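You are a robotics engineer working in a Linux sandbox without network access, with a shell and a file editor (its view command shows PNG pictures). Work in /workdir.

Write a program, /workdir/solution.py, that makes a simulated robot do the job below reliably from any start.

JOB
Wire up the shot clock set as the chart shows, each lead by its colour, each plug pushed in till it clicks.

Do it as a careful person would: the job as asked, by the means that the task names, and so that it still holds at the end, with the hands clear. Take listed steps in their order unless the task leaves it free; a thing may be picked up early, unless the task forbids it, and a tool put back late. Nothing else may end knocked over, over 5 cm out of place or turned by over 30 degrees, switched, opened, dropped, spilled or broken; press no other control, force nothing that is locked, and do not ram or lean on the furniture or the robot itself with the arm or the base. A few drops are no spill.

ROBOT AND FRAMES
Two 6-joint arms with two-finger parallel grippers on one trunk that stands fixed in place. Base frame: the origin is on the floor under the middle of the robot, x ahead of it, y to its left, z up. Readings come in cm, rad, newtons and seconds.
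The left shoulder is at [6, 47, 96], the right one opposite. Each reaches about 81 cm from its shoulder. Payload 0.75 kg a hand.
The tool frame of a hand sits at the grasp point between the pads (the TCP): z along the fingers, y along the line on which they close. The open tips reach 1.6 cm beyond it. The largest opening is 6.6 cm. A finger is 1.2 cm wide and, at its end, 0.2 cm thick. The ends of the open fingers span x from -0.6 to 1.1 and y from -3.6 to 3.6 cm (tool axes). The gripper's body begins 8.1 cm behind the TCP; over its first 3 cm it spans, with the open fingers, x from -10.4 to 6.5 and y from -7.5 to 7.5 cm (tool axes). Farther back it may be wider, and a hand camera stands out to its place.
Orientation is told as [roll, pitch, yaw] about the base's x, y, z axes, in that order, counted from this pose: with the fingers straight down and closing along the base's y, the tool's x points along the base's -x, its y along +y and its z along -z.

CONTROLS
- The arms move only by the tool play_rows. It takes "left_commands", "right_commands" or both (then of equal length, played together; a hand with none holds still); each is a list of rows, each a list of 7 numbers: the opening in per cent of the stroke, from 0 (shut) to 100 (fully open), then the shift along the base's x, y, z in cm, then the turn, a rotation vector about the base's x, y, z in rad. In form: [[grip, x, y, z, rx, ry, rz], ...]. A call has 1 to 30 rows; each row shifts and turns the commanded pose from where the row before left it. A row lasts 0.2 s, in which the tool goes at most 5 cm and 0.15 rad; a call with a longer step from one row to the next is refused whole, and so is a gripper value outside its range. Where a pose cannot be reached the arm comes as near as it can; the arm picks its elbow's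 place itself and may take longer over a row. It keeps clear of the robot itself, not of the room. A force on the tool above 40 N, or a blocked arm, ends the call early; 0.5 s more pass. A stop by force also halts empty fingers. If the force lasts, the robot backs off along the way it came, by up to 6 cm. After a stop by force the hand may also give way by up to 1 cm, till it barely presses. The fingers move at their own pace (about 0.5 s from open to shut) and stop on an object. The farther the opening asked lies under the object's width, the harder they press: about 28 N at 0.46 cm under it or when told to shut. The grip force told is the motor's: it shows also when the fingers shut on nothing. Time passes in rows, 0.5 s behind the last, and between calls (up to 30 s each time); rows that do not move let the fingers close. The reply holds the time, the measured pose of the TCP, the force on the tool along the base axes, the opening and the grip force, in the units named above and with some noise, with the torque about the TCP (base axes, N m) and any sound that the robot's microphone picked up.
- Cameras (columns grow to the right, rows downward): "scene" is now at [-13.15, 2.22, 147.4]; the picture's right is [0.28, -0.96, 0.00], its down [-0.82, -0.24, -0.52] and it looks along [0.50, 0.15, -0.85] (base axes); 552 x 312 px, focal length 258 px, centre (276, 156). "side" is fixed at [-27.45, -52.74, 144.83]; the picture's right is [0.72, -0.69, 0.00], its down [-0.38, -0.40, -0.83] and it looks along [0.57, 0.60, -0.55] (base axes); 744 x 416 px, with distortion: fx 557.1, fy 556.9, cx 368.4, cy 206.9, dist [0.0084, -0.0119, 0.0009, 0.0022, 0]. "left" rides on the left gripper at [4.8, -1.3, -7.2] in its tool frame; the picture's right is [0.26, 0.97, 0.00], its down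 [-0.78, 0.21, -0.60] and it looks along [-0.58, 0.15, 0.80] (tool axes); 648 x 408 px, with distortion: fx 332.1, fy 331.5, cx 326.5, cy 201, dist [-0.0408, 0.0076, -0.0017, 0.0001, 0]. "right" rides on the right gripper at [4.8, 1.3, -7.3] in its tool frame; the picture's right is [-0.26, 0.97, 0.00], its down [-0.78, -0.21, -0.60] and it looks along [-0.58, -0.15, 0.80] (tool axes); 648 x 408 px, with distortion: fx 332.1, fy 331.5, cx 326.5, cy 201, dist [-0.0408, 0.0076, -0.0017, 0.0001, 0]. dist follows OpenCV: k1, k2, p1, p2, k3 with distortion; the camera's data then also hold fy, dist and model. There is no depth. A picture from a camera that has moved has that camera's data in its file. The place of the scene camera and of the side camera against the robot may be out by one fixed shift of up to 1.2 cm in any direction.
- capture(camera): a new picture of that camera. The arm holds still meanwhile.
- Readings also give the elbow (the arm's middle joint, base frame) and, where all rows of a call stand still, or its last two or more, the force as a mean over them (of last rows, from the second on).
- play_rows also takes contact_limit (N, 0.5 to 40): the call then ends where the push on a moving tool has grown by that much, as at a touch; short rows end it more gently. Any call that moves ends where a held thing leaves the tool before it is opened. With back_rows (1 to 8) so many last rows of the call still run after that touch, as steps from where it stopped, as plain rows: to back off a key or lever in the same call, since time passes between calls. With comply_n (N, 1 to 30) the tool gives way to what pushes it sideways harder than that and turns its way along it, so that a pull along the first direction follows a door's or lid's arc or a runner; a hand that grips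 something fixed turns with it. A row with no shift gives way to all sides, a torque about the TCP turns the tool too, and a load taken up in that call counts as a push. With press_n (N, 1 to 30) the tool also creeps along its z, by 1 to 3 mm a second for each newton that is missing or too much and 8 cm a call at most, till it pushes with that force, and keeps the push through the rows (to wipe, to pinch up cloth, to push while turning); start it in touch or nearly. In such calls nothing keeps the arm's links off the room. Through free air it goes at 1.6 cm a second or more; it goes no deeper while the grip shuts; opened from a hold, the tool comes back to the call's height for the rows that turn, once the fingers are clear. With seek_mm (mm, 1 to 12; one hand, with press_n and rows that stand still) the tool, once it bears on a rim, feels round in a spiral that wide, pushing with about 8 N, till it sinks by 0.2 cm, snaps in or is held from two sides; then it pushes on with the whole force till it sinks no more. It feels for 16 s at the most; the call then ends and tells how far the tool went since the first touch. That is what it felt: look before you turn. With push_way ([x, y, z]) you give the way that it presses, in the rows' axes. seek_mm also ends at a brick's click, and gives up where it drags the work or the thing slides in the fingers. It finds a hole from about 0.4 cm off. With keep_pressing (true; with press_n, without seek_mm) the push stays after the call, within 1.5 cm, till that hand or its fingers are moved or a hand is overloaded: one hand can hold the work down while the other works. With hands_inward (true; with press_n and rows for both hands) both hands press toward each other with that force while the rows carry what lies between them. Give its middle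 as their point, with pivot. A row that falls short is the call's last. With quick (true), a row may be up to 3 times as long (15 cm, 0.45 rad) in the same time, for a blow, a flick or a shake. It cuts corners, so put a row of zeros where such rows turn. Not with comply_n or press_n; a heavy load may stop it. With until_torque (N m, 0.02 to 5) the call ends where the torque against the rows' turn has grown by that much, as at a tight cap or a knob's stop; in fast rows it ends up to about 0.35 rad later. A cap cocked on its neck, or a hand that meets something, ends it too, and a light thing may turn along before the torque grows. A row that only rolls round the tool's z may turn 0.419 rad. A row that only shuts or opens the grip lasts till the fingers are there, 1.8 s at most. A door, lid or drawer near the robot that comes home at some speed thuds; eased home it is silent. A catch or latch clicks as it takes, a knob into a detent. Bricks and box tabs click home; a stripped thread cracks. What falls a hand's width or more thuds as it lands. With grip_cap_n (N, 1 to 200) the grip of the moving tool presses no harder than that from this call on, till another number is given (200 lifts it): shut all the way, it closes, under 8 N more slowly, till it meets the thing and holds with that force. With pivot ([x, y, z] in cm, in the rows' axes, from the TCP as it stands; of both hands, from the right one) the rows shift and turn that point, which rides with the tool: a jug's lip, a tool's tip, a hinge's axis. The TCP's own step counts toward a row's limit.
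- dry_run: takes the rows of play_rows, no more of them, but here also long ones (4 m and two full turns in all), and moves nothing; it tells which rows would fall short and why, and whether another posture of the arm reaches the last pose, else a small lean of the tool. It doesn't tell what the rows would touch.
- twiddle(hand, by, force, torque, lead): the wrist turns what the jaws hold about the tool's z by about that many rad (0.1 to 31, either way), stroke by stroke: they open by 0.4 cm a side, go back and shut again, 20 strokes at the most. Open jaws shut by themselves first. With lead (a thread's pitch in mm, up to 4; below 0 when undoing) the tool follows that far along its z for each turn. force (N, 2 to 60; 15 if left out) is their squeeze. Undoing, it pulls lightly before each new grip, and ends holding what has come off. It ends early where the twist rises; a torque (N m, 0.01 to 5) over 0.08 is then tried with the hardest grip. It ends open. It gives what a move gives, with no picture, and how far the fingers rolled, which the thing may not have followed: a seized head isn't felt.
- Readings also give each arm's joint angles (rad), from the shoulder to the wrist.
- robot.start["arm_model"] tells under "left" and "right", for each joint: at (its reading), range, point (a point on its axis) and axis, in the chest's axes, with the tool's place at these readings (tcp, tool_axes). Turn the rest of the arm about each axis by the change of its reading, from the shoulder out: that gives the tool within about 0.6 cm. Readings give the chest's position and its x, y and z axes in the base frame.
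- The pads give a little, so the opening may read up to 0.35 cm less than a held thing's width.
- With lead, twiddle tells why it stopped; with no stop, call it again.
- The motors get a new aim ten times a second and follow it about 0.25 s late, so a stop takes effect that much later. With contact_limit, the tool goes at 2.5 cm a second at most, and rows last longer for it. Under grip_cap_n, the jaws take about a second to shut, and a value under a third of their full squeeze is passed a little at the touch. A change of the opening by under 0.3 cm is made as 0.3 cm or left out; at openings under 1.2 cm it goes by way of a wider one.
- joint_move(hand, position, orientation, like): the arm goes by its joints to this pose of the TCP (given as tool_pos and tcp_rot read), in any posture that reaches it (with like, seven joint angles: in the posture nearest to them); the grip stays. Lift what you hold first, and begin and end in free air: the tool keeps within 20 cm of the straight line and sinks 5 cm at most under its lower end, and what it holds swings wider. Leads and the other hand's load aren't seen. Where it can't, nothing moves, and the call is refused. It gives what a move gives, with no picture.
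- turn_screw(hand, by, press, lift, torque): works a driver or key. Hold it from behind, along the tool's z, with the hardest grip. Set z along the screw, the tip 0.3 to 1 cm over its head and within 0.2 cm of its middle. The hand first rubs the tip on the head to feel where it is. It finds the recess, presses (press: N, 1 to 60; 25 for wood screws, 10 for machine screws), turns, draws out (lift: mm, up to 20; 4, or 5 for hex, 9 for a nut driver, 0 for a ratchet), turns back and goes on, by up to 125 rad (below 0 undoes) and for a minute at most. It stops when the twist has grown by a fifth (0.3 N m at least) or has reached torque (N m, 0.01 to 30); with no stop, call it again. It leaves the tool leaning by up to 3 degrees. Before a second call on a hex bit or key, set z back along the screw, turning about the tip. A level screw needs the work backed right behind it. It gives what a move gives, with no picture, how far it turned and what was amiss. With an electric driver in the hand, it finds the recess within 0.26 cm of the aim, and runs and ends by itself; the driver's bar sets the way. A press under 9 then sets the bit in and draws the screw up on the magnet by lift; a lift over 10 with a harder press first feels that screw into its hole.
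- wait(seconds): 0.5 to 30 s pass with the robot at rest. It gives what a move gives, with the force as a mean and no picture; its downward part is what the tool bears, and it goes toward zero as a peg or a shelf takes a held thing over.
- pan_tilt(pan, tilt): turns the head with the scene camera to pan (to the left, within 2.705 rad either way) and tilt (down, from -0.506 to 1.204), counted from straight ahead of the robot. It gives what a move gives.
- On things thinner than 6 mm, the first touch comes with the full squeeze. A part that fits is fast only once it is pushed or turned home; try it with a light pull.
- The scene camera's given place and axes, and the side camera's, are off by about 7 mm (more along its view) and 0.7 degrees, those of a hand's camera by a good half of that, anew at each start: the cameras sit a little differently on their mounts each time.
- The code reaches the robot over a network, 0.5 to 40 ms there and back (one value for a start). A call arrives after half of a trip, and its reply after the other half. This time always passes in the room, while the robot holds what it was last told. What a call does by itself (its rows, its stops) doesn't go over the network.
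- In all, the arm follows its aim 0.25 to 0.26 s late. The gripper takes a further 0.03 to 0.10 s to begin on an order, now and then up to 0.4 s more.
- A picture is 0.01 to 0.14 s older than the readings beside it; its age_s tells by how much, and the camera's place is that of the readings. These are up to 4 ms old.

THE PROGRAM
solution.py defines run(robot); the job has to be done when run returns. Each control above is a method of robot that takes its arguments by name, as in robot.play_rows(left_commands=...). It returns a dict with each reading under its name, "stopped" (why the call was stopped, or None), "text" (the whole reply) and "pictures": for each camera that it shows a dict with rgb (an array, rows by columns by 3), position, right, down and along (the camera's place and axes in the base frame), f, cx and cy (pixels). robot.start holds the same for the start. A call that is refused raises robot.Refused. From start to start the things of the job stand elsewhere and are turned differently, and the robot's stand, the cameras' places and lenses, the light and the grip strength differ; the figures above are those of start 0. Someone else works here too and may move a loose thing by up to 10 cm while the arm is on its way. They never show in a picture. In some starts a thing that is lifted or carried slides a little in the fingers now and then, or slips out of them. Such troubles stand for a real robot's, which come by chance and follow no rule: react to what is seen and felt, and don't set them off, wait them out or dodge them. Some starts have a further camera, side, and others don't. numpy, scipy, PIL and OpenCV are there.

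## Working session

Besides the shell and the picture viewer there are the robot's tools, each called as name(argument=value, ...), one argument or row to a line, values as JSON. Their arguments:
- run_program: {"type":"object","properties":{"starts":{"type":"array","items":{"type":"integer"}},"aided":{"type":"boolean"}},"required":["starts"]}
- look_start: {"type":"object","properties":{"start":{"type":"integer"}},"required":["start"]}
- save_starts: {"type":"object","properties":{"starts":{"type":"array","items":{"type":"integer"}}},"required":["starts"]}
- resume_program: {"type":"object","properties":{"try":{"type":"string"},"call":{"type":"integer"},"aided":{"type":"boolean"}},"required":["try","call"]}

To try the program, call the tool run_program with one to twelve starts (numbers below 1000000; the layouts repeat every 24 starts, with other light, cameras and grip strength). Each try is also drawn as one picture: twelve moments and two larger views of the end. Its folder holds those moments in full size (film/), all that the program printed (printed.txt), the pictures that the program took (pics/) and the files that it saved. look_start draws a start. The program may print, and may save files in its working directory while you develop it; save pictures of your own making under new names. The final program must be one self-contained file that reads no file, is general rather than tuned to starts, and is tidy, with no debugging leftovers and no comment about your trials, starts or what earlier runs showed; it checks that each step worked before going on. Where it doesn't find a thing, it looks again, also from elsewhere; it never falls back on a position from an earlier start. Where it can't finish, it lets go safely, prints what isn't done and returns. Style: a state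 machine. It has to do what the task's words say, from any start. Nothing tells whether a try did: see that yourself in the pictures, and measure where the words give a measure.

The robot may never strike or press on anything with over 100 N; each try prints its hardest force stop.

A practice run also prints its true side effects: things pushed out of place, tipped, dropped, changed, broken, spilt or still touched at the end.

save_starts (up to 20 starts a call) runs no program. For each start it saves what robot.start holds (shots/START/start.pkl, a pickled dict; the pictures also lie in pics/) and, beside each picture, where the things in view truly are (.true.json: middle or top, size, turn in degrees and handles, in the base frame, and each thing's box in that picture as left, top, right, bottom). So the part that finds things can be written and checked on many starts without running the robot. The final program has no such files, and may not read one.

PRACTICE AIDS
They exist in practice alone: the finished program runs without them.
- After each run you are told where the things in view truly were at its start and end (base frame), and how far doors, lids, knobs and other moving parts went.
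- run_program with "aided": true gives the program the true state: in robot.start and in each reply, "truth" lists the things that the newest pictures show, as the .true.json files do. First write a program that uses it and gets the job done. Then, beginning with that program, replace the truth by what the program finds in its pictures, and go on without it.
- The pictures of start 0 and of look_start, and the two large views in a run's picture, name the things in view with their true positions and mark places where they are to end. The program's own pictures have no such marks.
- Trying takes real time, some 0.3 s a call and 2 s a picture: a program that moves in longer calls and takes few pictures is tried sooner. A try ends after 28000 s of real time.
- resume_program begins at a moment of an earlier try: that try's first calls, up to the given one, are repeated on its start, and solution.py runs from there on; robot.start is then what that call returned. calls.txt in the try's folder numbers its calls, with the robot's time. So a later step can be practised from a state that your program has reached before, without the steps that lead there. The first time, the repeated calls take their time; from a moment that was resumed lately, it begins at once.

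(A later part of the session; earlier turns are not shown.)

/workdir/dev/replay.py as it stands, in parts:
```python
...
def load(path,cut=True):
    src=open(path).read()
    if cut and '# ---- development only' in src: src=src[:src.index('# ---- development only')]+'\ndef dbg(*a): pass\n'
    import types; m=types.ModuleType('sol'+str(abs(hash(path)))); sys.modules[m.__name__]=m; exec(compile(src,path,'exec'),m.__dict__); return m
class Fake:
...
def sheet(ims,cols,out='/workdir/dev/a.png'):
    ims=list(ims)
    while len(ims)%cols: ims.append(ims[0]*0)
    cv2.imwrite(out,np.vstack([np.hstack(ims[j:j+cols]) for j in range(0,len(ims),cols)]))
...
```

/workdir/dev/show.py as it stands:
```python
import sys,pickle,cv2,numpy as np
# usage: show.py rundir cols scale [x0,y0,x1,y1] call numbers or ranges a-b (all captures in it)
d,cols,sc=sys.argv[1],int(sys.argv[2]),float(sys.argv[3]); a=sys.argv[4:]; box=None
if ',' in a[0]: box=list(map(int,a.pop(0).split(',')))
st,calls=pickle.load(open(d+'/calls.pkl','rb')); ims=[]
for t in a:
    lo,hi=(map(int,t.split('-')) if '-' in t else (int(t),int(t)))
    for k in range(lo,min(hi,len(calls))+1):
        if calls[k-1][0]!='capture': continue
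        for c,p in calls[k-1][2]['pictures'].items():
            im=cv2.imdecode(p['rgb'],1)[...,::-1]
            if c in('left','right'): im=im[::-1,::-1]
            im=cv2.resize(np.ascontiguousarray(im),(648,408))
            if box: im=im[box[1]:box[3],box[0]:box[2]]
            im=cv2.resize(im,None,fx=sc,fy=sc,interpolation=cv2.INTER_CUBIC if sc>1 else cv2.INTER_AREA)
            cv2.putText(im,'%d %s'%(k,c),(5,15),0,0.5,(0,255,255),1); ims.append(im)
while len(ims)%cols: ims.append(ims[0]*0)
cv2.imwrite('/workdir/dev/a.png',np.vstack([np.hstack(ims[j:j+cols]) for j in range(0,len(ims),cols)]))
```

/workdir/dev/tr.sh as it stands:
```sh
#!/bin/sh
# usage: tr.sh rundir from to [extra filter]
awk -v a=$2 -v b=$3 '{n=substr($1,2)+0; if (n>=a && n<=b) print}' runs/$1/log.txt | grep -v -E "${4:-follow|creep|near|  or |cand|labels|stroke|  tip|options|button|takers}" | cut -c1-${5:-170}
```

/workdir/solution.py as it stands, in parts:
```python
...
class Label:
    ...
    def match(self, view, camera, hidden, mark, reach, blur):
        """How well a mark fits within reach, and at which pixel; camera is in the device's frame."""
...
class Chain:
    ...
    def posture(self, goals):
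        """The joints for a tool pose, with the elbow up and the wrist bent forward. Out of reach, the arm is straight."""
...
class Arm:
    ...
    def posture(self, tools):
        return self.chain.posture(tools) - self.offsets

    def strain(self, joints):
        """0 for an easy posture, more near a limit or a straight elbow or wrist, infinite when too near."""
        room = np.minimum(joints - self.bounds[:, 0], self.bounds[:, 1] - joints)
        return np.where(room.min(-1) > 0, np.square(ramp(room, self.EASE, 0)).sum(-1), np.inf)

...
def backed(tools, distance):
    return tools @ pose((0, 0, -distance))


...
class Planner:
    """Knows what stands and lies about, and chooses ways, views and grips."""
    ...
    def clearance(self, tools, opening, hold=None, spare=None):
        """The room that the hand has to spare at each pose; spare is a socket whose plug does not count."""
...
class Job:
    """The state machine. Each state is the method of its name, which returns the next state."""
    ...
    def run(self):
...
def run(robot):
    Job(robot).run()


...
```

View /workdir/dev/a.png

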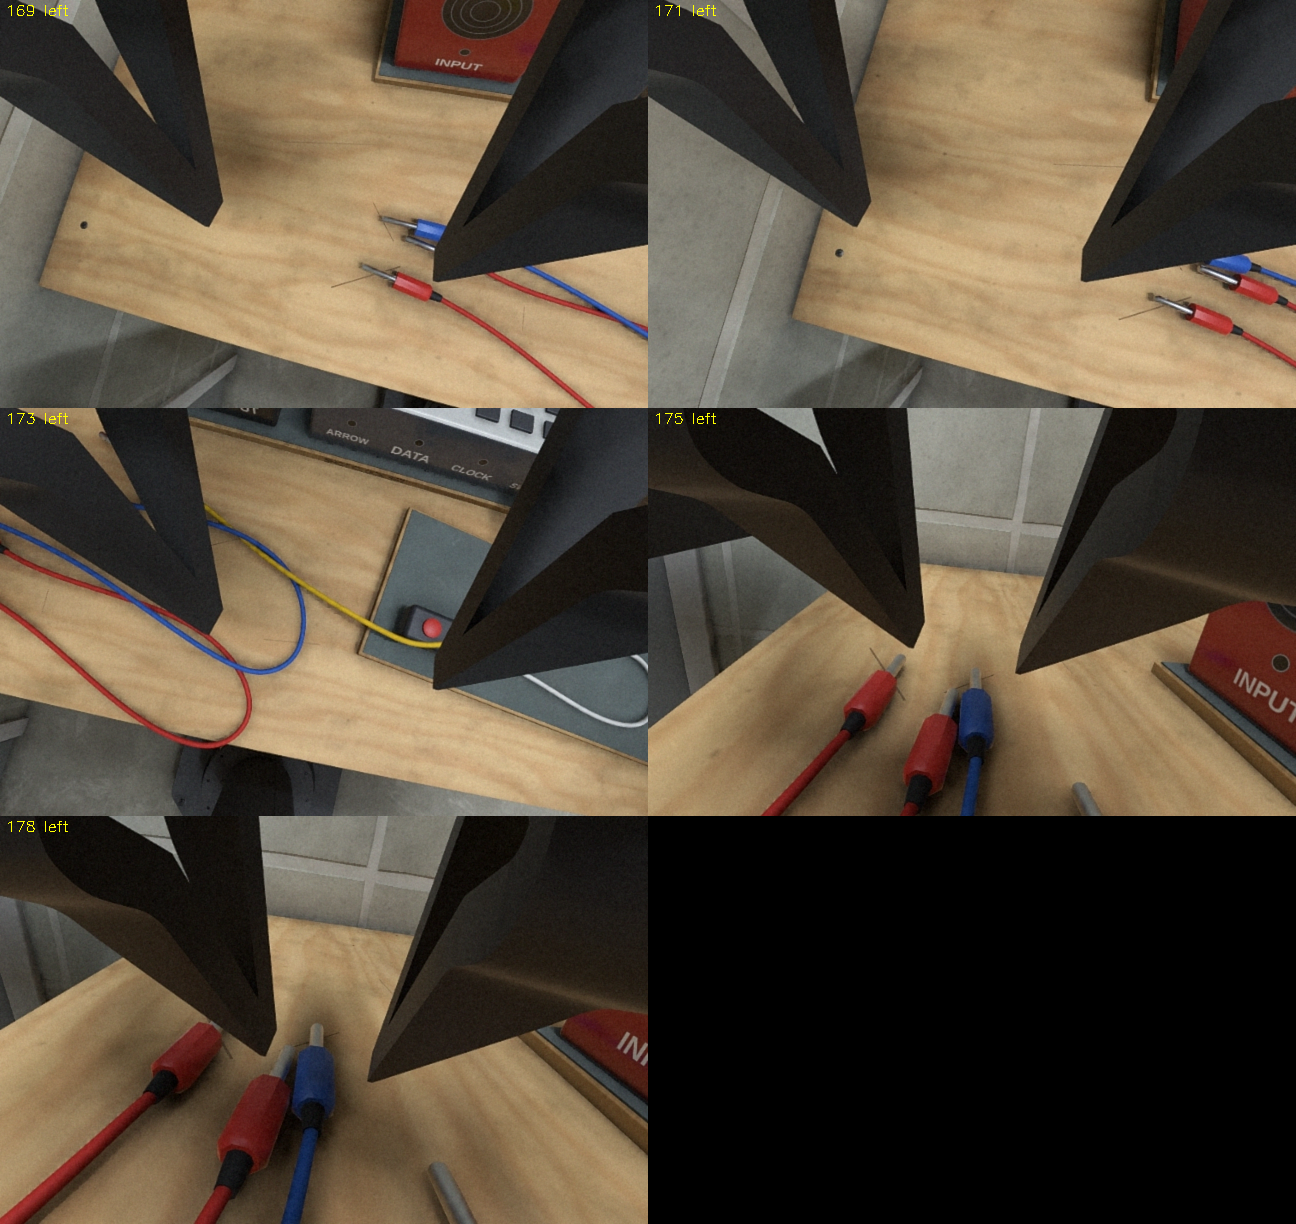

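```bash
cd /workdir; dev/tr.sh 026_start30 44 60 "cand|button|takers|creep" 170; dev/tr.sh 026_start30 140 149 "button|takers|creep|labels" 130 | head -24;  dev/tr.sh 026_start30 700 714 "cand|button|takers|labels" 150; dev/tr.sh 026_start30 1164 1180 "cand|button|takers|labels" 150; python3 dev/show.py runs/026_start29 3 0.66 219-222; cp dev/a.png dev/b.png;  python3 dev/show.py runs/026_start30 3 0.66 56-58 146-148 703-713 1170-1179; python3 -c "
import cv2,numpy as np
a,b=cv2.imread('dev/a.png'),cv2.imread('dev/b.png'); cv2.imwrite('dev/a.png',np.vstack([b,a]))"
```

```text
#44       near 0.81 [ 0.07 -0.02 -0.02] 0.88
#44     hold [ 3.19  0.   -0.11] [ 1.24 -1.5   0.19] 1.33
#44     labels {'console DATA': 3} [47.44  4.09 -0.02] [ 0.19 -0.09  1.23] [ 1.2  0.5 -0.3 -3.9 -1.8  1. ] [ 0.   -0.   -0.    0.01 -0.01 -0.01  0.    0.  ]
#45     follow right 4 [ 55.  30. 110. -43.  28.  95.] miss [0.47 0.1  0.38] [-0.14  0.03 -0.93  0.12  1.02  0.21]
#46     follow right 5 [ 61.  39.  91. -37.  58.  80.] miss [ 0.38 -0.13  0.14] [-0.27  0.31 -0.69 -0.33  0.83  0.43]
#47     follow right 3 [ 58.  34. 100. -38.  44.  87.] miss [0.05 0.23 0.35] [ 0.01 -0.41 -0.11  0.23 -0.18 -0.11]
#47 DOCK console SWITCH right
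#47       tip [-4.56 -0.25 -0.36] game c[51.8, -2.2, 77.3]/-89.0
#48     follow right 2 [ 56.  34.  99. -38.  44.  84.] miss [ 0.03  0.16 -0.19] [ 0.15  0.61 -0.73  0.14  0.54 -0.28]
#51       near 0.81 [-0.07 -0.01  0.03] 0.9
#51     hold [ 3.12 -0.03 -0.11] [ 6.4  -1.14 -0.27] 1.32
#51     labels {'console DATA': 4, 'console CLOCK': 1, 'arrow INPUT': 4} [47.43  4.09 -0.03] [ 0.2  -0.06  1.22] [ 1.2  0.5 -0.2 -3.9 -1.8  1. ] [ 0.   -0.   -0.    0.01 
#54       near 0.8 [ 0.06 -0.01 -0.03] 0.9
#54     hold [ 3.18 -0.03 -0.13] [-3.27 -1.25 -0.08] 1.32
#54     labels {'console DATA': 4, 'console CLOCK': 3, 'arrow INPUT': 6} [47.44  4.11 -0.02] [ 0.2  -0.01  1.25] [ 1.2  0.5 -0.3 -4.  -1.8  1. ] [ 0.   -0.   -0.    0.01 
#56 SETBACK the plug is not lined up with the socket
#56 RECOVER console SWITCH right
#58     follow right 3 [ 58.  34. 101. -38.  43.  86.] miss [0.1  0.06 0.2 ] [ 0.06 -0.04 -0.31 -0.15  0.47  0.36]
#58 STAGE console SWITCH right
#58 SETBACK there is no place to lay the plug down
#58 RECOVER console SWITCH right
#60     follow right 4 [ 58.  35. 101. -40.  41.  88.] miss [-0.06 -0.12 -0.32] [-0.01  0.43 -0.11  0.17  0.18 -0.3 ]
#142     follow right 4 [ 70.  39.  84. -30.  54.  89.] miss [ 0.05 -0.07  0.41] [-0.11 -0.77  0.58 -0.04 -0.33  0.16]
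#142 CHOOSE console SWITCH right
#142 SEARCH console SWITCH right
#143     follow right 12 [45. 42. 53. 34. 95. 42.] miss [-0.31 -0.11 -0.37] [ 0.26 -0.25  1.12 -0.29 -0.4  -0.89]
#144       cand 1.51 0.94 [33.25  1.33 73.95] 63
#144     options ('left', 5.22, [0.0, 0.0, 0.0, -1.9, 3.0], False) ('right', 1.18, [30.0, -12.0, -12.0, -1.9, 3.0], True)
#144 SCOUT console SWITCH right
#145     follow right 12 [ 54.  31.  94. -25.  46.  73.] miss [0.34 0.17 0.44] [-0.07 -0.07 -0.7  -0.34  0.41  0.44]
#146 GRASP console SWITCH right
#147     follow right 7 [ 69.  29. 105. -40.  29.  50.] miss [-0.16 -0.05 -0.33] [ 0.51  0.39  0.43 -2.77 -0.01  3.67]
#148       cand 1.31 0.5 [33.64  2.43 74.35] 81
#148       cand 0.89 0.48 [ 83.06 -15.26  74.45] -168
#148       cand 0.87 0.57 [ 85.34 -15.51  74.08] -166
#148       cand 0.87 0.46 [83.88 -7.11 74.18] 128
#148       cand 0.85 0.61 [ 84.82 -15.93  74.24] -64
#148 SETBACK the plug is no longer where it was seen
#148 RECOVER console SWITCH right
#149 CHOOSE console SWITCH right
#149 SEARCH arrow INPUT right
#700     follow right 19 [ 54.  31.  93. -25.  46.  73.] miss [ 0.07 -0.4  -0.31] [-0.37  0.14  0.32  0.18  0.01 -0.01]
#701 GRASP console SWITCH right
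#702     follow right 5 [ 61.  29. 102. -25.  28.  49.] miss [0.1  0.09 0.13] [ 0.11 -0.05 -0.02 -1.2  -0.09  1.81]
#704     follow right 3 [ 60.  36.  98. -26.  26.  49.] miss [ 0.02 -0.14 -0.24] [ 0.03  0.26  0.05 -0.75  0.15  0.99]
#705     creep right [-0.01  0.08 -0.05] [ 0.26  0.28 -0.47 -0.65  0.72  0.92]
#706     plug [37.32 -0.96 73.79] [-9.57  6.89 45.79]
#707     creep right [-0.1   0.04  0.05] [ 0.08 -0.12  0.16  0.1  -0.15  0.01]
#708     creep right [0.03 0.   0.03] [-0.08 -0.15  0.35 -0.18 -0.63  0.16]
#709     creep right [-0.02 -0.07 -0.01] [ 0.06  0.01  0.   -0.29  0.28  0.36]
#710     creep right [-0.05 -0.11 -0.18] [-0.12  0.19 -0.16  0.93  0.35 -0.95]
#711     closed 1.33
#712     follow right 4 [ 60.  32.  96. -17.  36.  42.] miss [-0.18  0.01  0.34] [ 0.4  -0.61  0.53 -1.16 -0.11  1.52]
#713       near 0.35 [-0.09  0.03  0.05] 0.47
#713         or 0.83 [-0.1   0.05 -0.18] 0.73
#713         or 0.74 [-0.09  0.04 -0.19] 0.74
#713 SETBACK the plug is not seen in the fingers
#713 RECOVER console SWITCH right
#714 STAGE console SWITCH right
#714       spot [39.48  3.71 73.7 ] 20 1.79 0.0
#1165     follow right 4 [ 62.  28. 103. -40.  47.  89.] miss [ 0.05 -0.11  0.06] [-0.19 -0.17  0.08  0.33 -0.02 -0.23]
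#1165 CHOOSE console SWITCH right
#1165 SEARCH arrow INPUT right
#1166     follow right 14 [46. 41. 55. 34. 94. 42.] miss [-0.01 -0.07 -0.28] [ 0.28  0.16 -0.07 -0.95  0.02  0.05]
#1167     options ('left', 7.48, [30.0, -12.0, 0.0, -1.9, 2.3], False) ('right', 3.19, [30.0, 0.0, 0.0, -1.9, 2.3], True)
#1167 SCOUT arrow INPUT right
#1168     follow right 13 [ 39.  16. 120. -30.  31.  67.] miss [-0.19  0.2  -0.22] [ 0.53  0.32  0.1  -0.86 -0.07  1.31]
#1169 GRASP arrow INPUT right
#1170     follow right 11 [ 73.  33.  95. -32.  51.  96.] miss [ 0.26 -0.22  0.04] [-0.66 -0.18 -0.07  1.13  0.05 -0.72]
#1172     follow right 3 [ 72.  38.  92. -34.  50. 100.] miss [-0.06 -0.07 -0.15] [-0.09  0.11 -0.01  0.51 -0.04 -0.09]
#1173     creep right [-0.03 -0.01 -0.09] [-0.06  0.08 -0.02  0.28 -0.09 -0.41]
#1174     plug [32.89 -3.68 73.83] [17.42  1.28 -1.51]
#1175     creep right [ 0.01 -0.02 -0.  ] [ 0.01  0.04 -0.05 -0.05  0.13 -0.41]
#1176     creep right [0.01 0.11 0.03] [ 0.05  0.08 -0.22 -0.06  0.09  0.07]
#1177     creep right [ 0.15 -0.13 -0.38] [-0.37  0.4  -0.03  0.31 -0.46  0.19]
#1178     creep right [ 0.32 -0.19 -0.71] [-0.61  0.89 -0.23  0.18 -0.7   0.41]
#1179     closed 0.0
#1179 SETBACK the fingers closed on 0.0 cm, not on the plug
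#1179 RECOVER arrow INPUT right
```

View /workdir/dev/a.png

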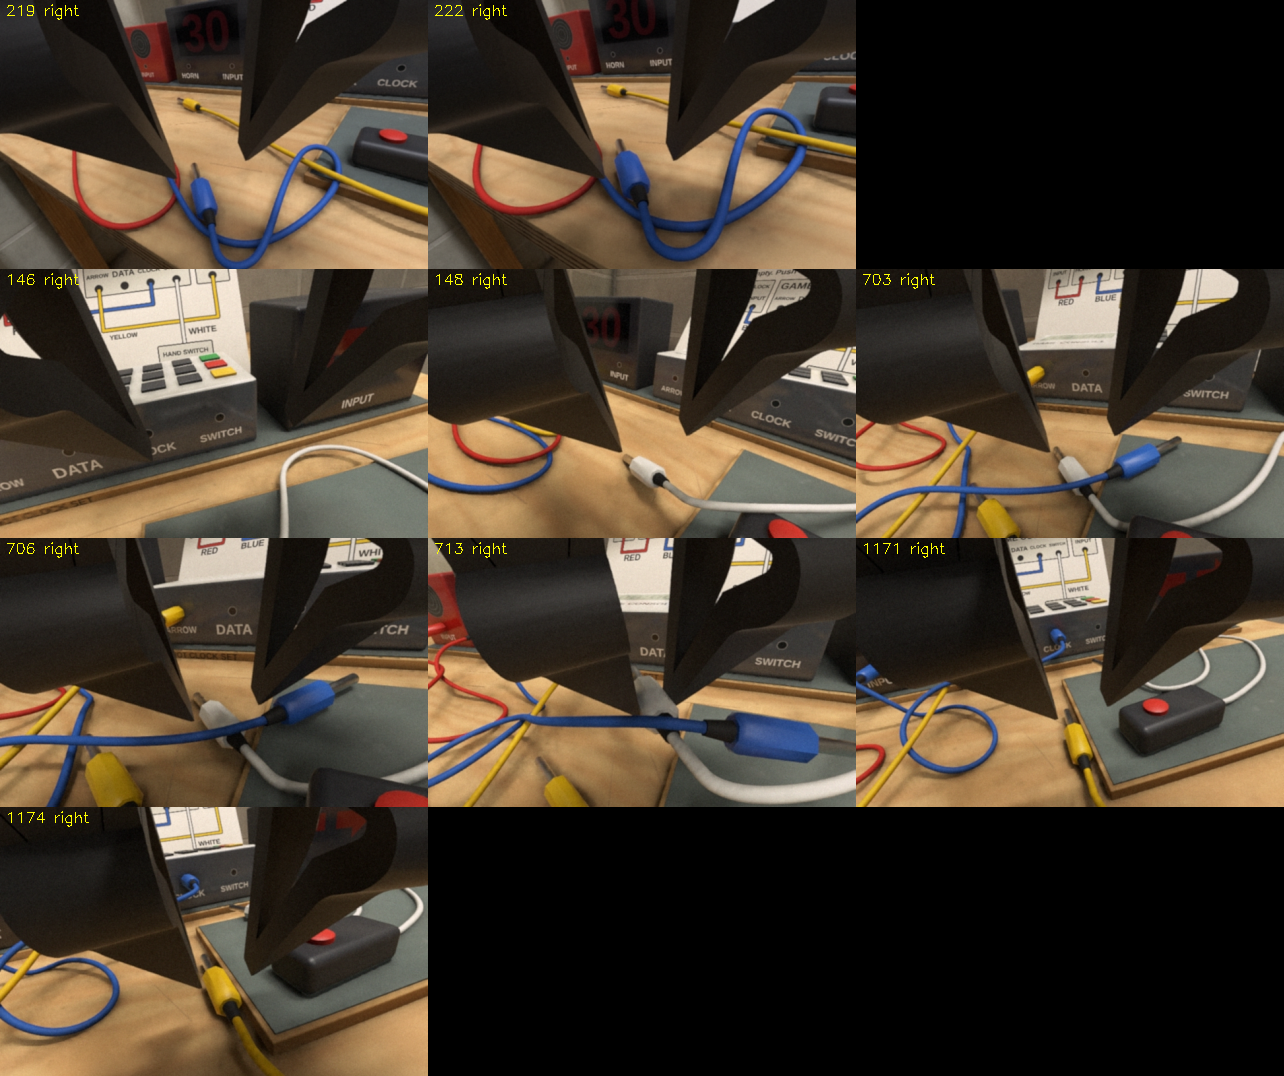

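```bash
cd /workdir; cat > dev/r1.py <<'E'
import sys; sys.path.insert(0,'dev')
from replay import *
d='runs/026_start30'; S=load(d+'/solution.py'); R=Fake(d); J=S.Job(R)
orig=S.Planner.spot
def spot(self,giver,hold,taker,nh,socket):
    try: return orig(self,giver,hold,taker,nh,socket)
    except S.Setback:
        tb=sys.exc_info()[2].tb_next.tb_frame.f_locals
        for index in np.argsort(tb['costs'])[[0,1,2,50,100,200,399]]:
            tool=tb['giving'][index,tb['given'][index].argmin()]; tk=tb['taking'][index]
            lifted=np.array([S.backed(tool,7),S.backed(tk[tb['taken'][index].argmin()],7)])
            print(tb['plugs'][index,:3,3],tb['costs'][index],giver.strain(giver.posture(lifted[0])),self.clearance(np.array([tool,*lifted,*tk]),3.0))
        print(self.button); sys.exit()
S.Planner.spot=spot; S._truth=lambda j:''; S._eul=lambda p:0
J.run()
E
python3 dev/r1.py; python3 - <<'E'
import pickle,numpy as np,re
st,calls=pickle.load(open('/workdir/runs/025_start1/calls.pkl','rb'))
rows=sum(len(list(k.values())[0]) for n,k,e in calls if n=='play_rows'); n=sum(c[0]=='play_rows' for c in calls)
print('rows',rows,'play calls',n,'captures',sum(c[0]=='capture' for c in calls))
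L=[(int(l.split()[0][1:]),l.split()[1]) for l in open('/workdir/runs/025_start1/log.txt') if re.match(r'#\d+ [A-Z]{4,} ',l) and l.split()[1] not in('HEARD','STOPPED','SETBACK')]
T=[0]+[float(l.split()[1]) for l in open('/workdir/runs/025_start1/calls.txt') if l[0].isdigit()]
from collections import Counter
t=Counter(); c=Counter(); r=Counter()
for (a,s),(b,_) in zip(L,L[1:]):
    t[s]+=T[b]-T[a]; c[s]+=b-a; r[s]+=sum(len(list(k.values())[0]) for n,k,e in calls[a:b] if n=='play_rows')
for s in t: print(s,round(t[s]),c[s],r[s])
E
```

```text
dock, console SWITCH: the plug is not lined up with the socket
[ 24.27 -12.88  73.7 ] 0.8466339907274386 0.0 [-5.2  -1.56 -1.73 -5.11 -5.78 -5.78]
[ 24.27 -14.38  73.7 ] 0.861457660576559 0.0 [-5.2  -1.56 -1.73 -5.11 -5.78 -5.78]
[ 24.27 -11.38  73.7 ] 0.8797155382378279 0.0 [-5.2  -1.56 -1.73 -5.11 -5.78 -5.78]
[ 22.77 -11.38  73.7 ] 1.2920944395576692 0.0 [-6.4  -2.3  -2.69 -6.86 -7.15 -6.37]
[24.27 -6.88 73.7 ] 1.5640077977844982 0.0 [-5.44 -2.09 -2.1  -5.37 -5.05 -5.78]
[ 21.27 -12.88  73.7 ] 2.1064190086043633 0.0 [-6.4  -3.19 -3.19 -6.86 -6.37 -7.53]
[ 25.77 -27.88  73.7 ] 2.9515064420399804 0.0 [-3.83 -1.32 -1.42 -3.82 -2.85 -4.58]
[31.67 -8.55 77.2 ]
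rows 3093 play calls 478 captures 140
LOCATE 8 4 30
SURVEY 32 21 118
CHOOSE 0 0 0
SEARCH 143 84 518
SCOUT 64 21 207
GRASP 137 109 411
CARRY 97 43 289
DOCK 96 92 178
SEAT 292 153 991
RELEASE 63 48 137
STAGE 31 16 79
REGRIP 16 12 36
INSPECT 31 15 85
```

```bash
cd /workdir; dev/tr.sh 026_start26 130 705 "follow|creep|near|  or |cand|labels|stroke|  tip|options|button|takers|CHOOSE|spot|SEARCH|SCOUT|STOPPED|RECOVER" 110 | awk '{printf "%s | ", $0} NR%3==0 {print ""}' | sed 's/  */ /g' | cut -c1-330
```

```text
#131 GRASP arrow INPUT left | #137 plug [38.24 3.72 73.5 ] [ 2.62 1.62 -100.63] | #142 closed 1.33 | 
#144 hold [ 2.02 -0.04 -0.56] [ 3.57 9.88 -0.33] 1.33 | #144 STAGE arrow INPUT left | #145 SETBACK the left arm was stopped: stopped in row 21 (left hand): the arm was blocked; the commanded pose | 
#153 GRASP console CLOCK left | #158 plug [28.85 33.79 73.63] [-3.47 1.19 86.28] | #163 closed 1.33 | 
#165 hold [ 3.27 0.06 -0.07] [ 0.67 -0.88 0.6 ] 1.33 | #165 STAGE console CLOCK left | #167 hold [3.3 0.04 0.08] [ 2. -3.22 0.49] 1.33 | 
#178 GRASP console CLOCK right | #183 plug [36.92 -1.75 73.49] [ 9.52 2.28 -14.46] | #188 closed 1.33 | 
#190 hold [ 3.02 -0.03 0.08] [-1.02 -2.49 -0.42] 1.33 | #190 CARRY console CLOCK right | #190 twist 0.99 3.0 | 
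#192 hold [ 2.98 -0.04 0.15] [-0.46 -2.99 -0.56] 1.33 | #195 DOCK console CLOCK right | #199 hold [ 3.06 -0.04 0.16] [ 0.03 -3.57 -0.46] 1.33 | 
#202 hold [ 2.99 -0.03 0.15] [-3.51 -2.96 -0.4 ] 1.33 | #211 SEAT console CLOCK right | #219 hold [ 3.22 -0.06 0.29] [ 2.53 -6.25 -0.31] 1.33 | 
#222 HEARD snap | #223 RELEASE console CLOCK right | #228 depth seen [ 3.08 -0. 0.08] | 
#234 GRASP console ARROW left | #239 plug [42.07 8.29 73.56] [ -1.98 0.17 -34.27] | #244 closed 1.36 | 
#245 SETBACK the left arm fell short | #246 STAGE console ARROW left | #247 SETBACK the left arm fell short | 
#255 GRASP console ARROW left | #261 plug [43.77 3.77 73.48] [ 12.01 0.58 -126.59] | #265 SETBACK the left arm was stopped: stopped in row 3 (left hand): the force on the tool passed its limit at | 
#272 GRASP console ARROW left | #277 plug [38.6 14.16 73.77] [ 12.95 5.19 -64.69] | #282 closed 1.36 | 
#284 hold [3.66 0.05 0.13] [ 3.32 -6.46 0.52] 1.33 | #284 CARRY console ARROW left | #284 twist 1.5 -9.0 | 
#284 STAGE console ARROW left | #286 SETBACK the left arm fell short | #290 SETBACK the left arm fell short | 
#294 GRASP console ARROW left | #299 plug [43.58 8.41 73.44] [-2.43 -0.74 -1.62] | #304 closed 1.4 | 
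#305 SETBACK the left arm fell short | #306 STAGE console ARROW left | #307 SETBACK the left arm fell short | 
#311 SETBACK the left arm fell short | #319 GRASP clock INPUT left | #320 SETBACK the left arm fell short | 
#322 SETBACK the left arm fell short | #326 SETBACK the left arm fell short | #328 SETBACK the left arm fell short | 
#333 GRASP horn INPUT left | #338 plug [36.52 34.14 73.75] [-3.96 1.07 90.47] | #343 closed 1.33 | 
#345 hold [ 3.21 0.02 -0.08] [ 5.24 -0.68 0.21] 1.33 | #345 CARRY horn INPUT left | #345 twist 1.78 18.0 | 
#347 hold [ 3.29 0.03 -0.05] [ 2.58 -1.47 0.31] 1.33 | #350 DOCK horn INPUT left | #354 hold [ 3.31 0.05 -0.06] [ 4.36 -1.55 0.38] 1.33 | 
#357 hold [ 3.35 0.05 -0.08] [ 5.38 -1.53 0.27] 1.33 | #366 SEAT horn INPUT left | #374 hold [ 3.27 -0. 0.13] [ 3.41 -3.09 -0.22] 1.33 | 
#382 hold [ 2.98 -0.05 0.29] [-0.63 -3.12 -0.17] 1.33 | #385 HEARD snap | #386 RELEASE horn INPUT left | 
#391 depth seen None | #393 depth seen None | #395 depth seen None | 
#397 depth seen None | #406 SETBACK the socket is not where it was | #407 LOCATE horn INPUT left | 
#410 SURVEY horn INPUT left | #421 LOCATE horn INPUT left | #424 SURVEY horn INPUT left | 
#435 LOCATE horn INPUT left | #438 SURVEY horn INPUT left | #449 LOCATE horn INPUT left | 
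#452 SURVEY horn INPUT left | #478 GRASP horn INPUT left | #483 plug [32.63 34.97 73.78] [-4.95 -1.58 67.32] | 
#488 closed 1.33 | #490 hold [2.08 0.01 0. ] [-0.17 1.25 0.21] 1.33 | #490 CARRY horn INPUT left | 
#490 twist 2.65 18.0 | #492 hold [2.15 0.02 0.03] [0.36 0.56 0.3 ] 1.33 | #495 DOCK horn INPUT left | 
#499 hold [2.13 0.03 0.02] [2.79 0.67 0.33] 1.33 | #502 hold [2.1 0.01 0.04] [2.61 0.74 0.13] 1.33 | #504 SETBACK the plug is not lined up with the socket | 
#506 STAGE horn INPUT left | #508 hold [ 2.06 -0.01 -0.02] [1.26 1.73 0.02] 1.33 | #522 GRASP horn INPUT left | 
#527 plug [43.18 36.13 73.66] [-0.88 0.56 41.88] | #532 closed 1.33 | #534 hold [ 3.08 -0. -0.06] [ 5.2 -0.15 0. ] 1.33 | 
#534 CARRY horn INPUT left | #534 twist 2.66 -33.0 | #537 hold [ 3.23 0.01 -0.02] [ 0.47 -1.55 -0.09] 1.33 | 
#540 DOCK horn INPUT left | #544 hold [ 3.17 -0.02 0.47] [-0.86 -6.82 -0.4 ] 1.33 | #547 hold [ 2.87 -0.05 1.29] [ -1.2 -15.11 -0.49] 1.33 | 
#549 SETBACK the plug is not lined up with the socket | #551 STAGE horn INPUT left | #553 hold [ 2.45 -0.02 2.2 ] [ -1.65 -25.85 -0.19] 1.33 | 
#563 GRASP clock HORN left | #568 plug [48.45 39.83 73.57] [-4.22 -0.37 30.76] | #573 closed 1.33 | 
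#575 hold [ 3.03 0.04 -0.03] [ 0.17 -0.01 0.3 ] 1.33 | #575 CARRY clock HORN left | #575 twist 0.68 15.0 | 
#577 hold [3.05 0.07 0. ] [ 0.5 -0.4 0.57] 1.33 | #580 DOCK clock HORN left | #584 hold [3.02 0.03 0.01] [ 1.48 -0.3 0.11] 1.33 | 
#587 hold [ 3.09 0.03 -0. ] [ 1.18 -0.54 0.06] 1.33 | #593 SEAT clock HORN left | #601 hold [ 2.86 -0.01 0.16] [ 0.71 -0.97 -0.05] 1.33 | 
#608 HEARD snap | #609 RELEASE clock HORN left | #614 depth seen [3.04 0. 0.06] | 
#620 GRASP console SWITCH right | #622 SETBACK the plug is no longer where it was seen | #627 GRASP console SWITCH right | 
#629 SETBACK the plug is no longer where it was seen | #634 GRASP console SWITCH right | #636 SETBACK the plug is no longer where it was seen | 
#641 GRASP console SWITCH right | #643 SETBACK the plug is no longer where it was seen | #650 GRASP arrow INPUT right | 
#655 plug [47.36 0.72 73.38] [ -5.53 7.48 -28.04] | #660 closed 1.33 | #662 hold [ 2.9 -0.03 0.33] [-0.77 -2.08 -0.25] 1.33 | 
#662 CARRY arrow INPUT right | #662 twist 0.59 -18.0 | #663 SETBACK the right arm was stopped: stopped in row 5 (right hand): the force on the tool passed its limit | 
#664 STAGE arrow INPUT right | #665 SETBACK the right arm was stopped: stopped in row 4 (right hand): the force on the tool passed its limit | #673 GRASP arrow INPUT right | 
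#678 plug [42.94 -1.61 73.48] [ -1.04 -0.25 -33.81] | #683 closed 1.33 | #685 SETBACK the plug is not seen in the fingers | 
#686 STAGE arrow INPUT right | #687 SETBACK the right arm was stopped: stopped in row 5 (right hand): the held thing left the tool; the comma | #693 GRASP arrow INPUT right | 
#698 plug [46.49 -5.32 73.64] [-12.05 0.46 -35.9 ] | #703 closed 1.4 | #704 SETBACK the right arm was stopped: stopped in row 8 (right hand): the force on the tool passed its limit | 
#705 STAGE arrow INPUT right | 
```

```bash
cd /workdir; dev/tr.sh 026_start26 355 406 "follow|creep|  or |cand|options|button|takers" 210 | sed 's/  */ /g'; python3 - <<'E'
import cv2,glob,numpy as np,sys
sys.path.insert(0,'/workdir/dev'); from replay import sheet
ims=[]
for k in (357,374,382,391,393,395):
    f=glob.glob('/workdir/runs/026_start26/pics/%03d_left.png'%k)[0]; im=cv2.imread(f)[::-1,::-1]; im=cv2.resize(im,None,fx=.66,fy=.66,interpolation=cv2.INTER_AREA); cv2.putText(im,str(k),(5,15),0,0.5,(0,255,255),1); ims.append(im)
sheet(ims,3)
E
```

```text
#357 near 1.44 [-0.12 -0.02 0.04] 0.84
#357 hold [ 3.35 0.05 -0.08] [ 5.38 -1.53 0.27] 1.33
#357 labels {'horn INPUT': 1, 'clock HORN': 3} [53.08 1.85 0.28] [ 0.26 -0.21 -1.7 ] [-0.4 0.2 -0.2 -0.4 1.5 0.7] [-0.06 0.03 -0.06 -0.09 0.35 0.18 -0.01 -0.02]
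#359 tip [-0.46 0.14 -0.08] red pl[50.3, 34.8, 78.0]/90 game h[58.6, 34.2, 80.3]/-93.0
#360 tip [-0.1 0.06 0.04] red pl[50.7, 34.7, 78.1]/90 game h[58.6, 34.2, 80.3]/-93.0
#360 tip [-0.1 0.06 0.04] red pl[50.7, 34.7, 78.1]/90 game h[58.6, 34.2, 80.3]/-93.0
#361 tip [ 0.08 0.06 -0.01] red pl[50.8, 34.7, 78.1]/90 game h[58.6, 34.2, 80.3]/-93.0
#361 tip [ 0.08 0.06 -0.01] red pl[50.8, 34.7, 78.1]/90 game h[58.6, 34.2, 80.3]/-93.0
#362 tip [ 0.16 0.05 -0.02] red pl[50.9, 34.7, 78.1]/90 game h[58.7, 34.2, 80.3]/-94.0
#362 tip [ 0.16 0.05 -0.02] red pl[50.9, 34.7, 78.1]/90 game h[58.7, 34.2, 80.3]/-94.0
#363 tip [ 0.21 0.05 -0.01] red pl[51.0, 34.7, 78.1]/90 game h[58.8, 34.2, 80.3]/-94.0
#363 tip [ 0.21 0.05 -0.01] red pl[51.0, 34.7, 78.1]/90 game h[58.8, 34.2, 80.3]/-94.0
#364 tip [0.25 0.08 0.01] red pl[51.0, 34.7, 78.1]/90 game h[58.8, 34.2, 80.3]/-94.0
#364 tip [0.25 0.08 0.01] red pl[51.0, 34.7, 78.1]/90 game h[58.8, 34.2, 80.3]/-94.0
#365 tip [0.32 0.07 0.03] red pl[51.0, 34.7, 78.1]/90 game h[58.8, 34.2, 80.4]/-94.0
#365 tip [0.32 0.07 0.03] red pl[51.0, 34.7, 78.1]/90 game h[58.8, 34.2, 80.4]/-94.0
#366 tip [0.81 0.04 0.14] red pl[51.6, 34.6, 78.2]/91 game h[58.6, 34.2, 80.4]/-93.0
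#366 SEAT horn INPUT left
#366 tip [0.81 0.04 0.14] red pl[51.6, 34.6, 78.2]/91 game h[58.6, 34.2, 80.4]/-93.0
#367 stroke 3.0 (0, 12)
#367 tip [ 0.98 0.04 -0.09] red pl[51.8, 34.6, 78.1]/90 game h[58.7, 34.2, 80.3]/-93.0
#367 tip [ 0.98 0.04 -0.09] red pl[51.8, 34.6, 78.1]/90 game h[58.7, 34.2, 80.3]/-93.0
#368 stroke 3.0 (12, -12, 12)
#368 tip [ 1.21 0.09 -0.08] red pl[52.0, 34.6, 78.1]/91 game h[58.7, 34.2, 80.4]/-93.0
#368 tip [ 1.21 0.09 -0.08] red pl[52.0, 34.6, 78.1]/91 game h[58.7, 34.2, 80.4]/-93.0
#369 stroke 3.9 (12, -12, 12)
#369 tip [ 1.59 0.1 -0.1 ] red pl[52.4, 34.6, 78.1]/91 game h[58.9, 34.2, 80.3]/-94.0
#369 tip [ 1.59 0.1 -0.1 ] red pl[52.4, 34.6, 78.1]/91 game h[58.9, 34.2, 80.3]/-94.0
#370 stroke 4.0 (12, -12, 12)
#370 tip [ 1.83 0.11 -0.07] red pl[52.6, 34.6, 78.1]/91 game h[58.9, 34.2, 80.3]/-94.0
#370 tip [ 1.83 0.11 -0.07] red pl[52.6, 34.6, 78.1]/91 game h[58.9, 34.2, 80.3]/-94.0
#371 stroke 4.8 (12, -12, 12)
#371 tip [ 1.94 0.12 -0.08] red pl[52.7, 34.6, 78.1]/91 game h[58.9, 34.2, 80.3]/-94.0
#371 tip [ 1.94 0.12 -0.08] red pl[52.7, 34.6, 78.1]/91 game h[58.9, 34.2, 80.3]/-94.0
#372 stroke 5.6 (12, -12, 12)
#372 tip [ 2.01 0.08 -0.03] red pl[52.8, 34.6, 78.2]/91 game h[58.9, 34.2, 80.4]/-94.0
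#372 tip [ 2.01 0.08 -0.03] red pl[52.8, 34.6, 78.2]/91 game h[58.9, 34.2, 80.4]/-94.0
#373 stroke 6.9 (12, -12, 12)
#373 tip [ 2.16 0.09 -0.03] red pl[52.9, 34.6, 78.2]/91 game h[59.0, 34.2, 80.4]/-94.0
#374 near 1.36 [-0.07 -0.01 0.14] 0.83
#374 hold [ 3.27 -0. 0.13] [ 3.41 -3.09 -0.22] 1.33
#374 tip [ 2.08 -0.08 0.13] red pl[52.9, 34.6, 78.2]/91 game h[59.0, 34.2, 80.4]/-94.0
#374 tip [ 2.08 -0.08 0.13] red pl[52.9, 34.6, 78.2]/91 game h[59.0, 34.2, 80.4]/-94.0
#375 stroke 7.4 (12, -12, 12)
#375 tip [2.27 0.01 0.01] red pl[53.1, 34.5, 78.2]/90 game h[59.1, 34.2, 80.3]/-94.0
#375 tip [2.27 0.01 0.01] red pl[53.1, 34.5, 78.2]/90 game h[59.1, 34.2, 80.3]/-94.0
#376 stroke 7.6 (12, -12, 12)
#376 tip [ 2.53 -0.01 0.04] red pl[53.4, 34.5, 78.2]/90 game h[59.3, 34.2, 80.3]/-94.0
#376 tip [ 2.53 -0.01 0.04] red pl[53.4, 34.5, 78.2]/90 game h[59.3, 34.2, 80.3]/-94.0
#377 stroke 7.0 (12, -12, 12)
#377 tip [2.73 0.02 0.02] red pl[53.5, 34.5, 78.2]/90 game h[59.3, 34.1, 80.4]/-94.0
#377 tip [2.73 0.02 0.02] red pl[53.5, 34.5, 78.2]/90 game h[59.3, 34.1, 80.4]/-94.0
#378 stroke 7.0 (12, -12, 12)
#378 tip [2.85 0.02 0.01] red pl[53.6, 34.5, 78.2]/90 game h[59.3, 34.1, 80.4]/-94.0
#378 tip [2.85 0.02 0.01] red pl[53.6, 34.5, 78.2]/90 game h[59.3, 34.1, 80.4]/-94.0
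#379 stroke 7.8 (12, -12, 12)
#379 tip [3.03 0.03 0.02] red pl[53.8, 34.5, 78.2]/90 game h[59.4, 34.1, 80.4]/-94.0
#379 tip [3.03 0.03 0.02] red pl[53.8, 34.5, 78.2]/90 game h[59.4, 34.1, 80.4]/-94.0
#380 stroke 8.0 (12, -12, 12)
#380 tip [ 3.15 0.03 -0.01] red pl[53.9, 34.5, 78.2]/90 game h[59.4, 34.1, 80.4]/-94.0
#380 tip [ 3.15 0.03 -0.01] red pl[53.9, 34.5, 78.2]/90 game h[59.4, 34.1, 80.4]/-94.0
#381 stroke 8.8 (12, -12, 12)
#381 tip [3.28 0.01 0.05] red pl[54.1, 34.5, 78.2]/90 game h[59.4, 34.1, 80.4]/-94.0
#382 near 1.57 [-0.28 -0.04 0.18] 0.87
#382 hold [ 2.98 -0.05 0.29] [-0.63 -3.12 -0.17] 1.33
#382 tip [ 2.98 -0.14 0.18] red pl[54.1, 34.5, 78.2]/90 game h[59.4, 34.1, 80.4]/-94.0
#382 tip [ 2.98 -0.14 0.18] red pl[54.1, 34.5, 78.2]/90 game h[59.4, 34.1, 80.4]/-94.0
#383 stroke 9.5 (12, -12, 12)
#383 tip [ 3.55 -0.1 0.16] red pl[54.6, 34.5, 78.2]/89 game h[59.8, 34.1, 80.3]/-94.0
#383 tip [ 3.55 -0.1 0.16] red pl[54.6, 34.5, 78.2]/89 game h[59.8, 34.1, 80.3]/-94.0
#384 stroke 5.9 (12, -12, 12)
#384 tip [ 3.73 -0.08 0.09] red pl[54.7, 34.4, 78.2]/90 game h[59.9, 34.1, 80.3]/-94.0
#384 tip [ 3.73 -0.08 0.09] red pl[54.7, 34.4, 78.2]/90 game h[59.9, 34.1, 80.3]/-94.0
#385 HEARD snap
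#385 stroke 6.0 (12, -12, 12)
#385 tip [ 3.89 -0.1 0.08] red pl[54.9, 34.4, 78.2]/90 game h[59.9, 34.1, 80.4]/-94.0
#385 tip [ 3.89 -0.1 0.08] red pl[54.9, 34.4, 78.2]/90 game h[59.9, 34.1, 80.4]/-94.0
#386 stroke 5.5 (12, -12, 0)
#386 tip [ 4.03 -0.07 0.14] red pl[55.0, 34.4, 78.2]/91 game h[60.0, 34.1, 80.3]/-94.0
#386 RELEASE horn INPUT left
#391 labels {} [53.08 1.85 0.28] [ 0.26 -0.21 -1.7 ] [-0.4 0.2 -0.2 -0.4 1.5 0.7] [-0.06 0.03 -0.06 -0.09 0.35 0.18 -0.01 -0.02]
#391 labels {} [53.08 1.85 0.28] [ 0.26 -0.21 -1.7 ] [-0.4 0.2 -0.2 -0.4 1.5 0.7] [-0.06 0.03 -0.06 -0.09 0.35 0.18 -0.01 -0.02]
#391 near 0.17 [0.1 0.01 0. ] 0.32
#391 depth seen None
#393 labels {} [53.08 1.85 0.28] [ 0.26 -0.21 -1.7 ] [-0.4 0.2 -0.2 -0.4 1.5 0.7] [-0.06 0.03 -0.06 -0.09 0.35 0.18 -0.01 -0.02]
#393 near 0.31 [-0.05 0.08 0.01] 0.42
#393 depth seen None
#395 labels {} [53.08 1.85 0.28] [ 0.26 -0.21 -1.7 ] [-0.4 0.2 -0.2 -0.4 1.5 0.7] [-0.06 0.03 -0.06 -0.09 0.35 0.18 -0.01 -0.02]
#395 near 0.53 [ 0.06 -0.11 -0.01] 0.5
#395 depth seen None
#397 labels {} [53.08 1.85 0.28] [ 0.26 -0.21 -1.7 ] [-0.4 0.2 -0.2 -0.4 1.5 0.7] [-0.06 0.03 -0.06 -0.09 0.35 0.18 -0.01 -0.02]
#397 near 0.45 [-0.05 0.02 -0. ] 0.36
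#397 depth seen None
#398 CHOOSE horn INPUT left
#398 SEARCH horn INPUT left
#400 SCOUT horn INPUT left
#402 labels {} [53.08 1.85 0.28] [ 0.26 -0.21 -1.7 ] [-0.4 0.2 -0.2 -0.4 1.5 0.7] [-0.06 0.03 -0.06 -0.09 0.35 0.18 -0.01 -0.02]
#404 labels {} [53.08 1.85 0.28] [ 0.26 -0.21 -1.7 ] [-0.4 0.2 -0.2 -0.4 1.5 0.7] [-0.06 0.03 -0.06 -0.09 0.35 0.18 -0.01 -0.02]
#406 labels {'clock INPUT': 6} [53.07 1.88 0.31] [ 0.28 -0.23 -1.67] [-0.4 0.2 -0.1 -0.5 1.7 0.9] [-0.06 0.04 -0.05 -0.1 0.35 0.18 -0.01 -0.02]
#406 SETBACK the socket is not where it was
#406 RECOVER horn INPUT leftTraceback (most recent call last):
  File "<stdin>", line 5, in <module>
IndexError: list index out of range
```

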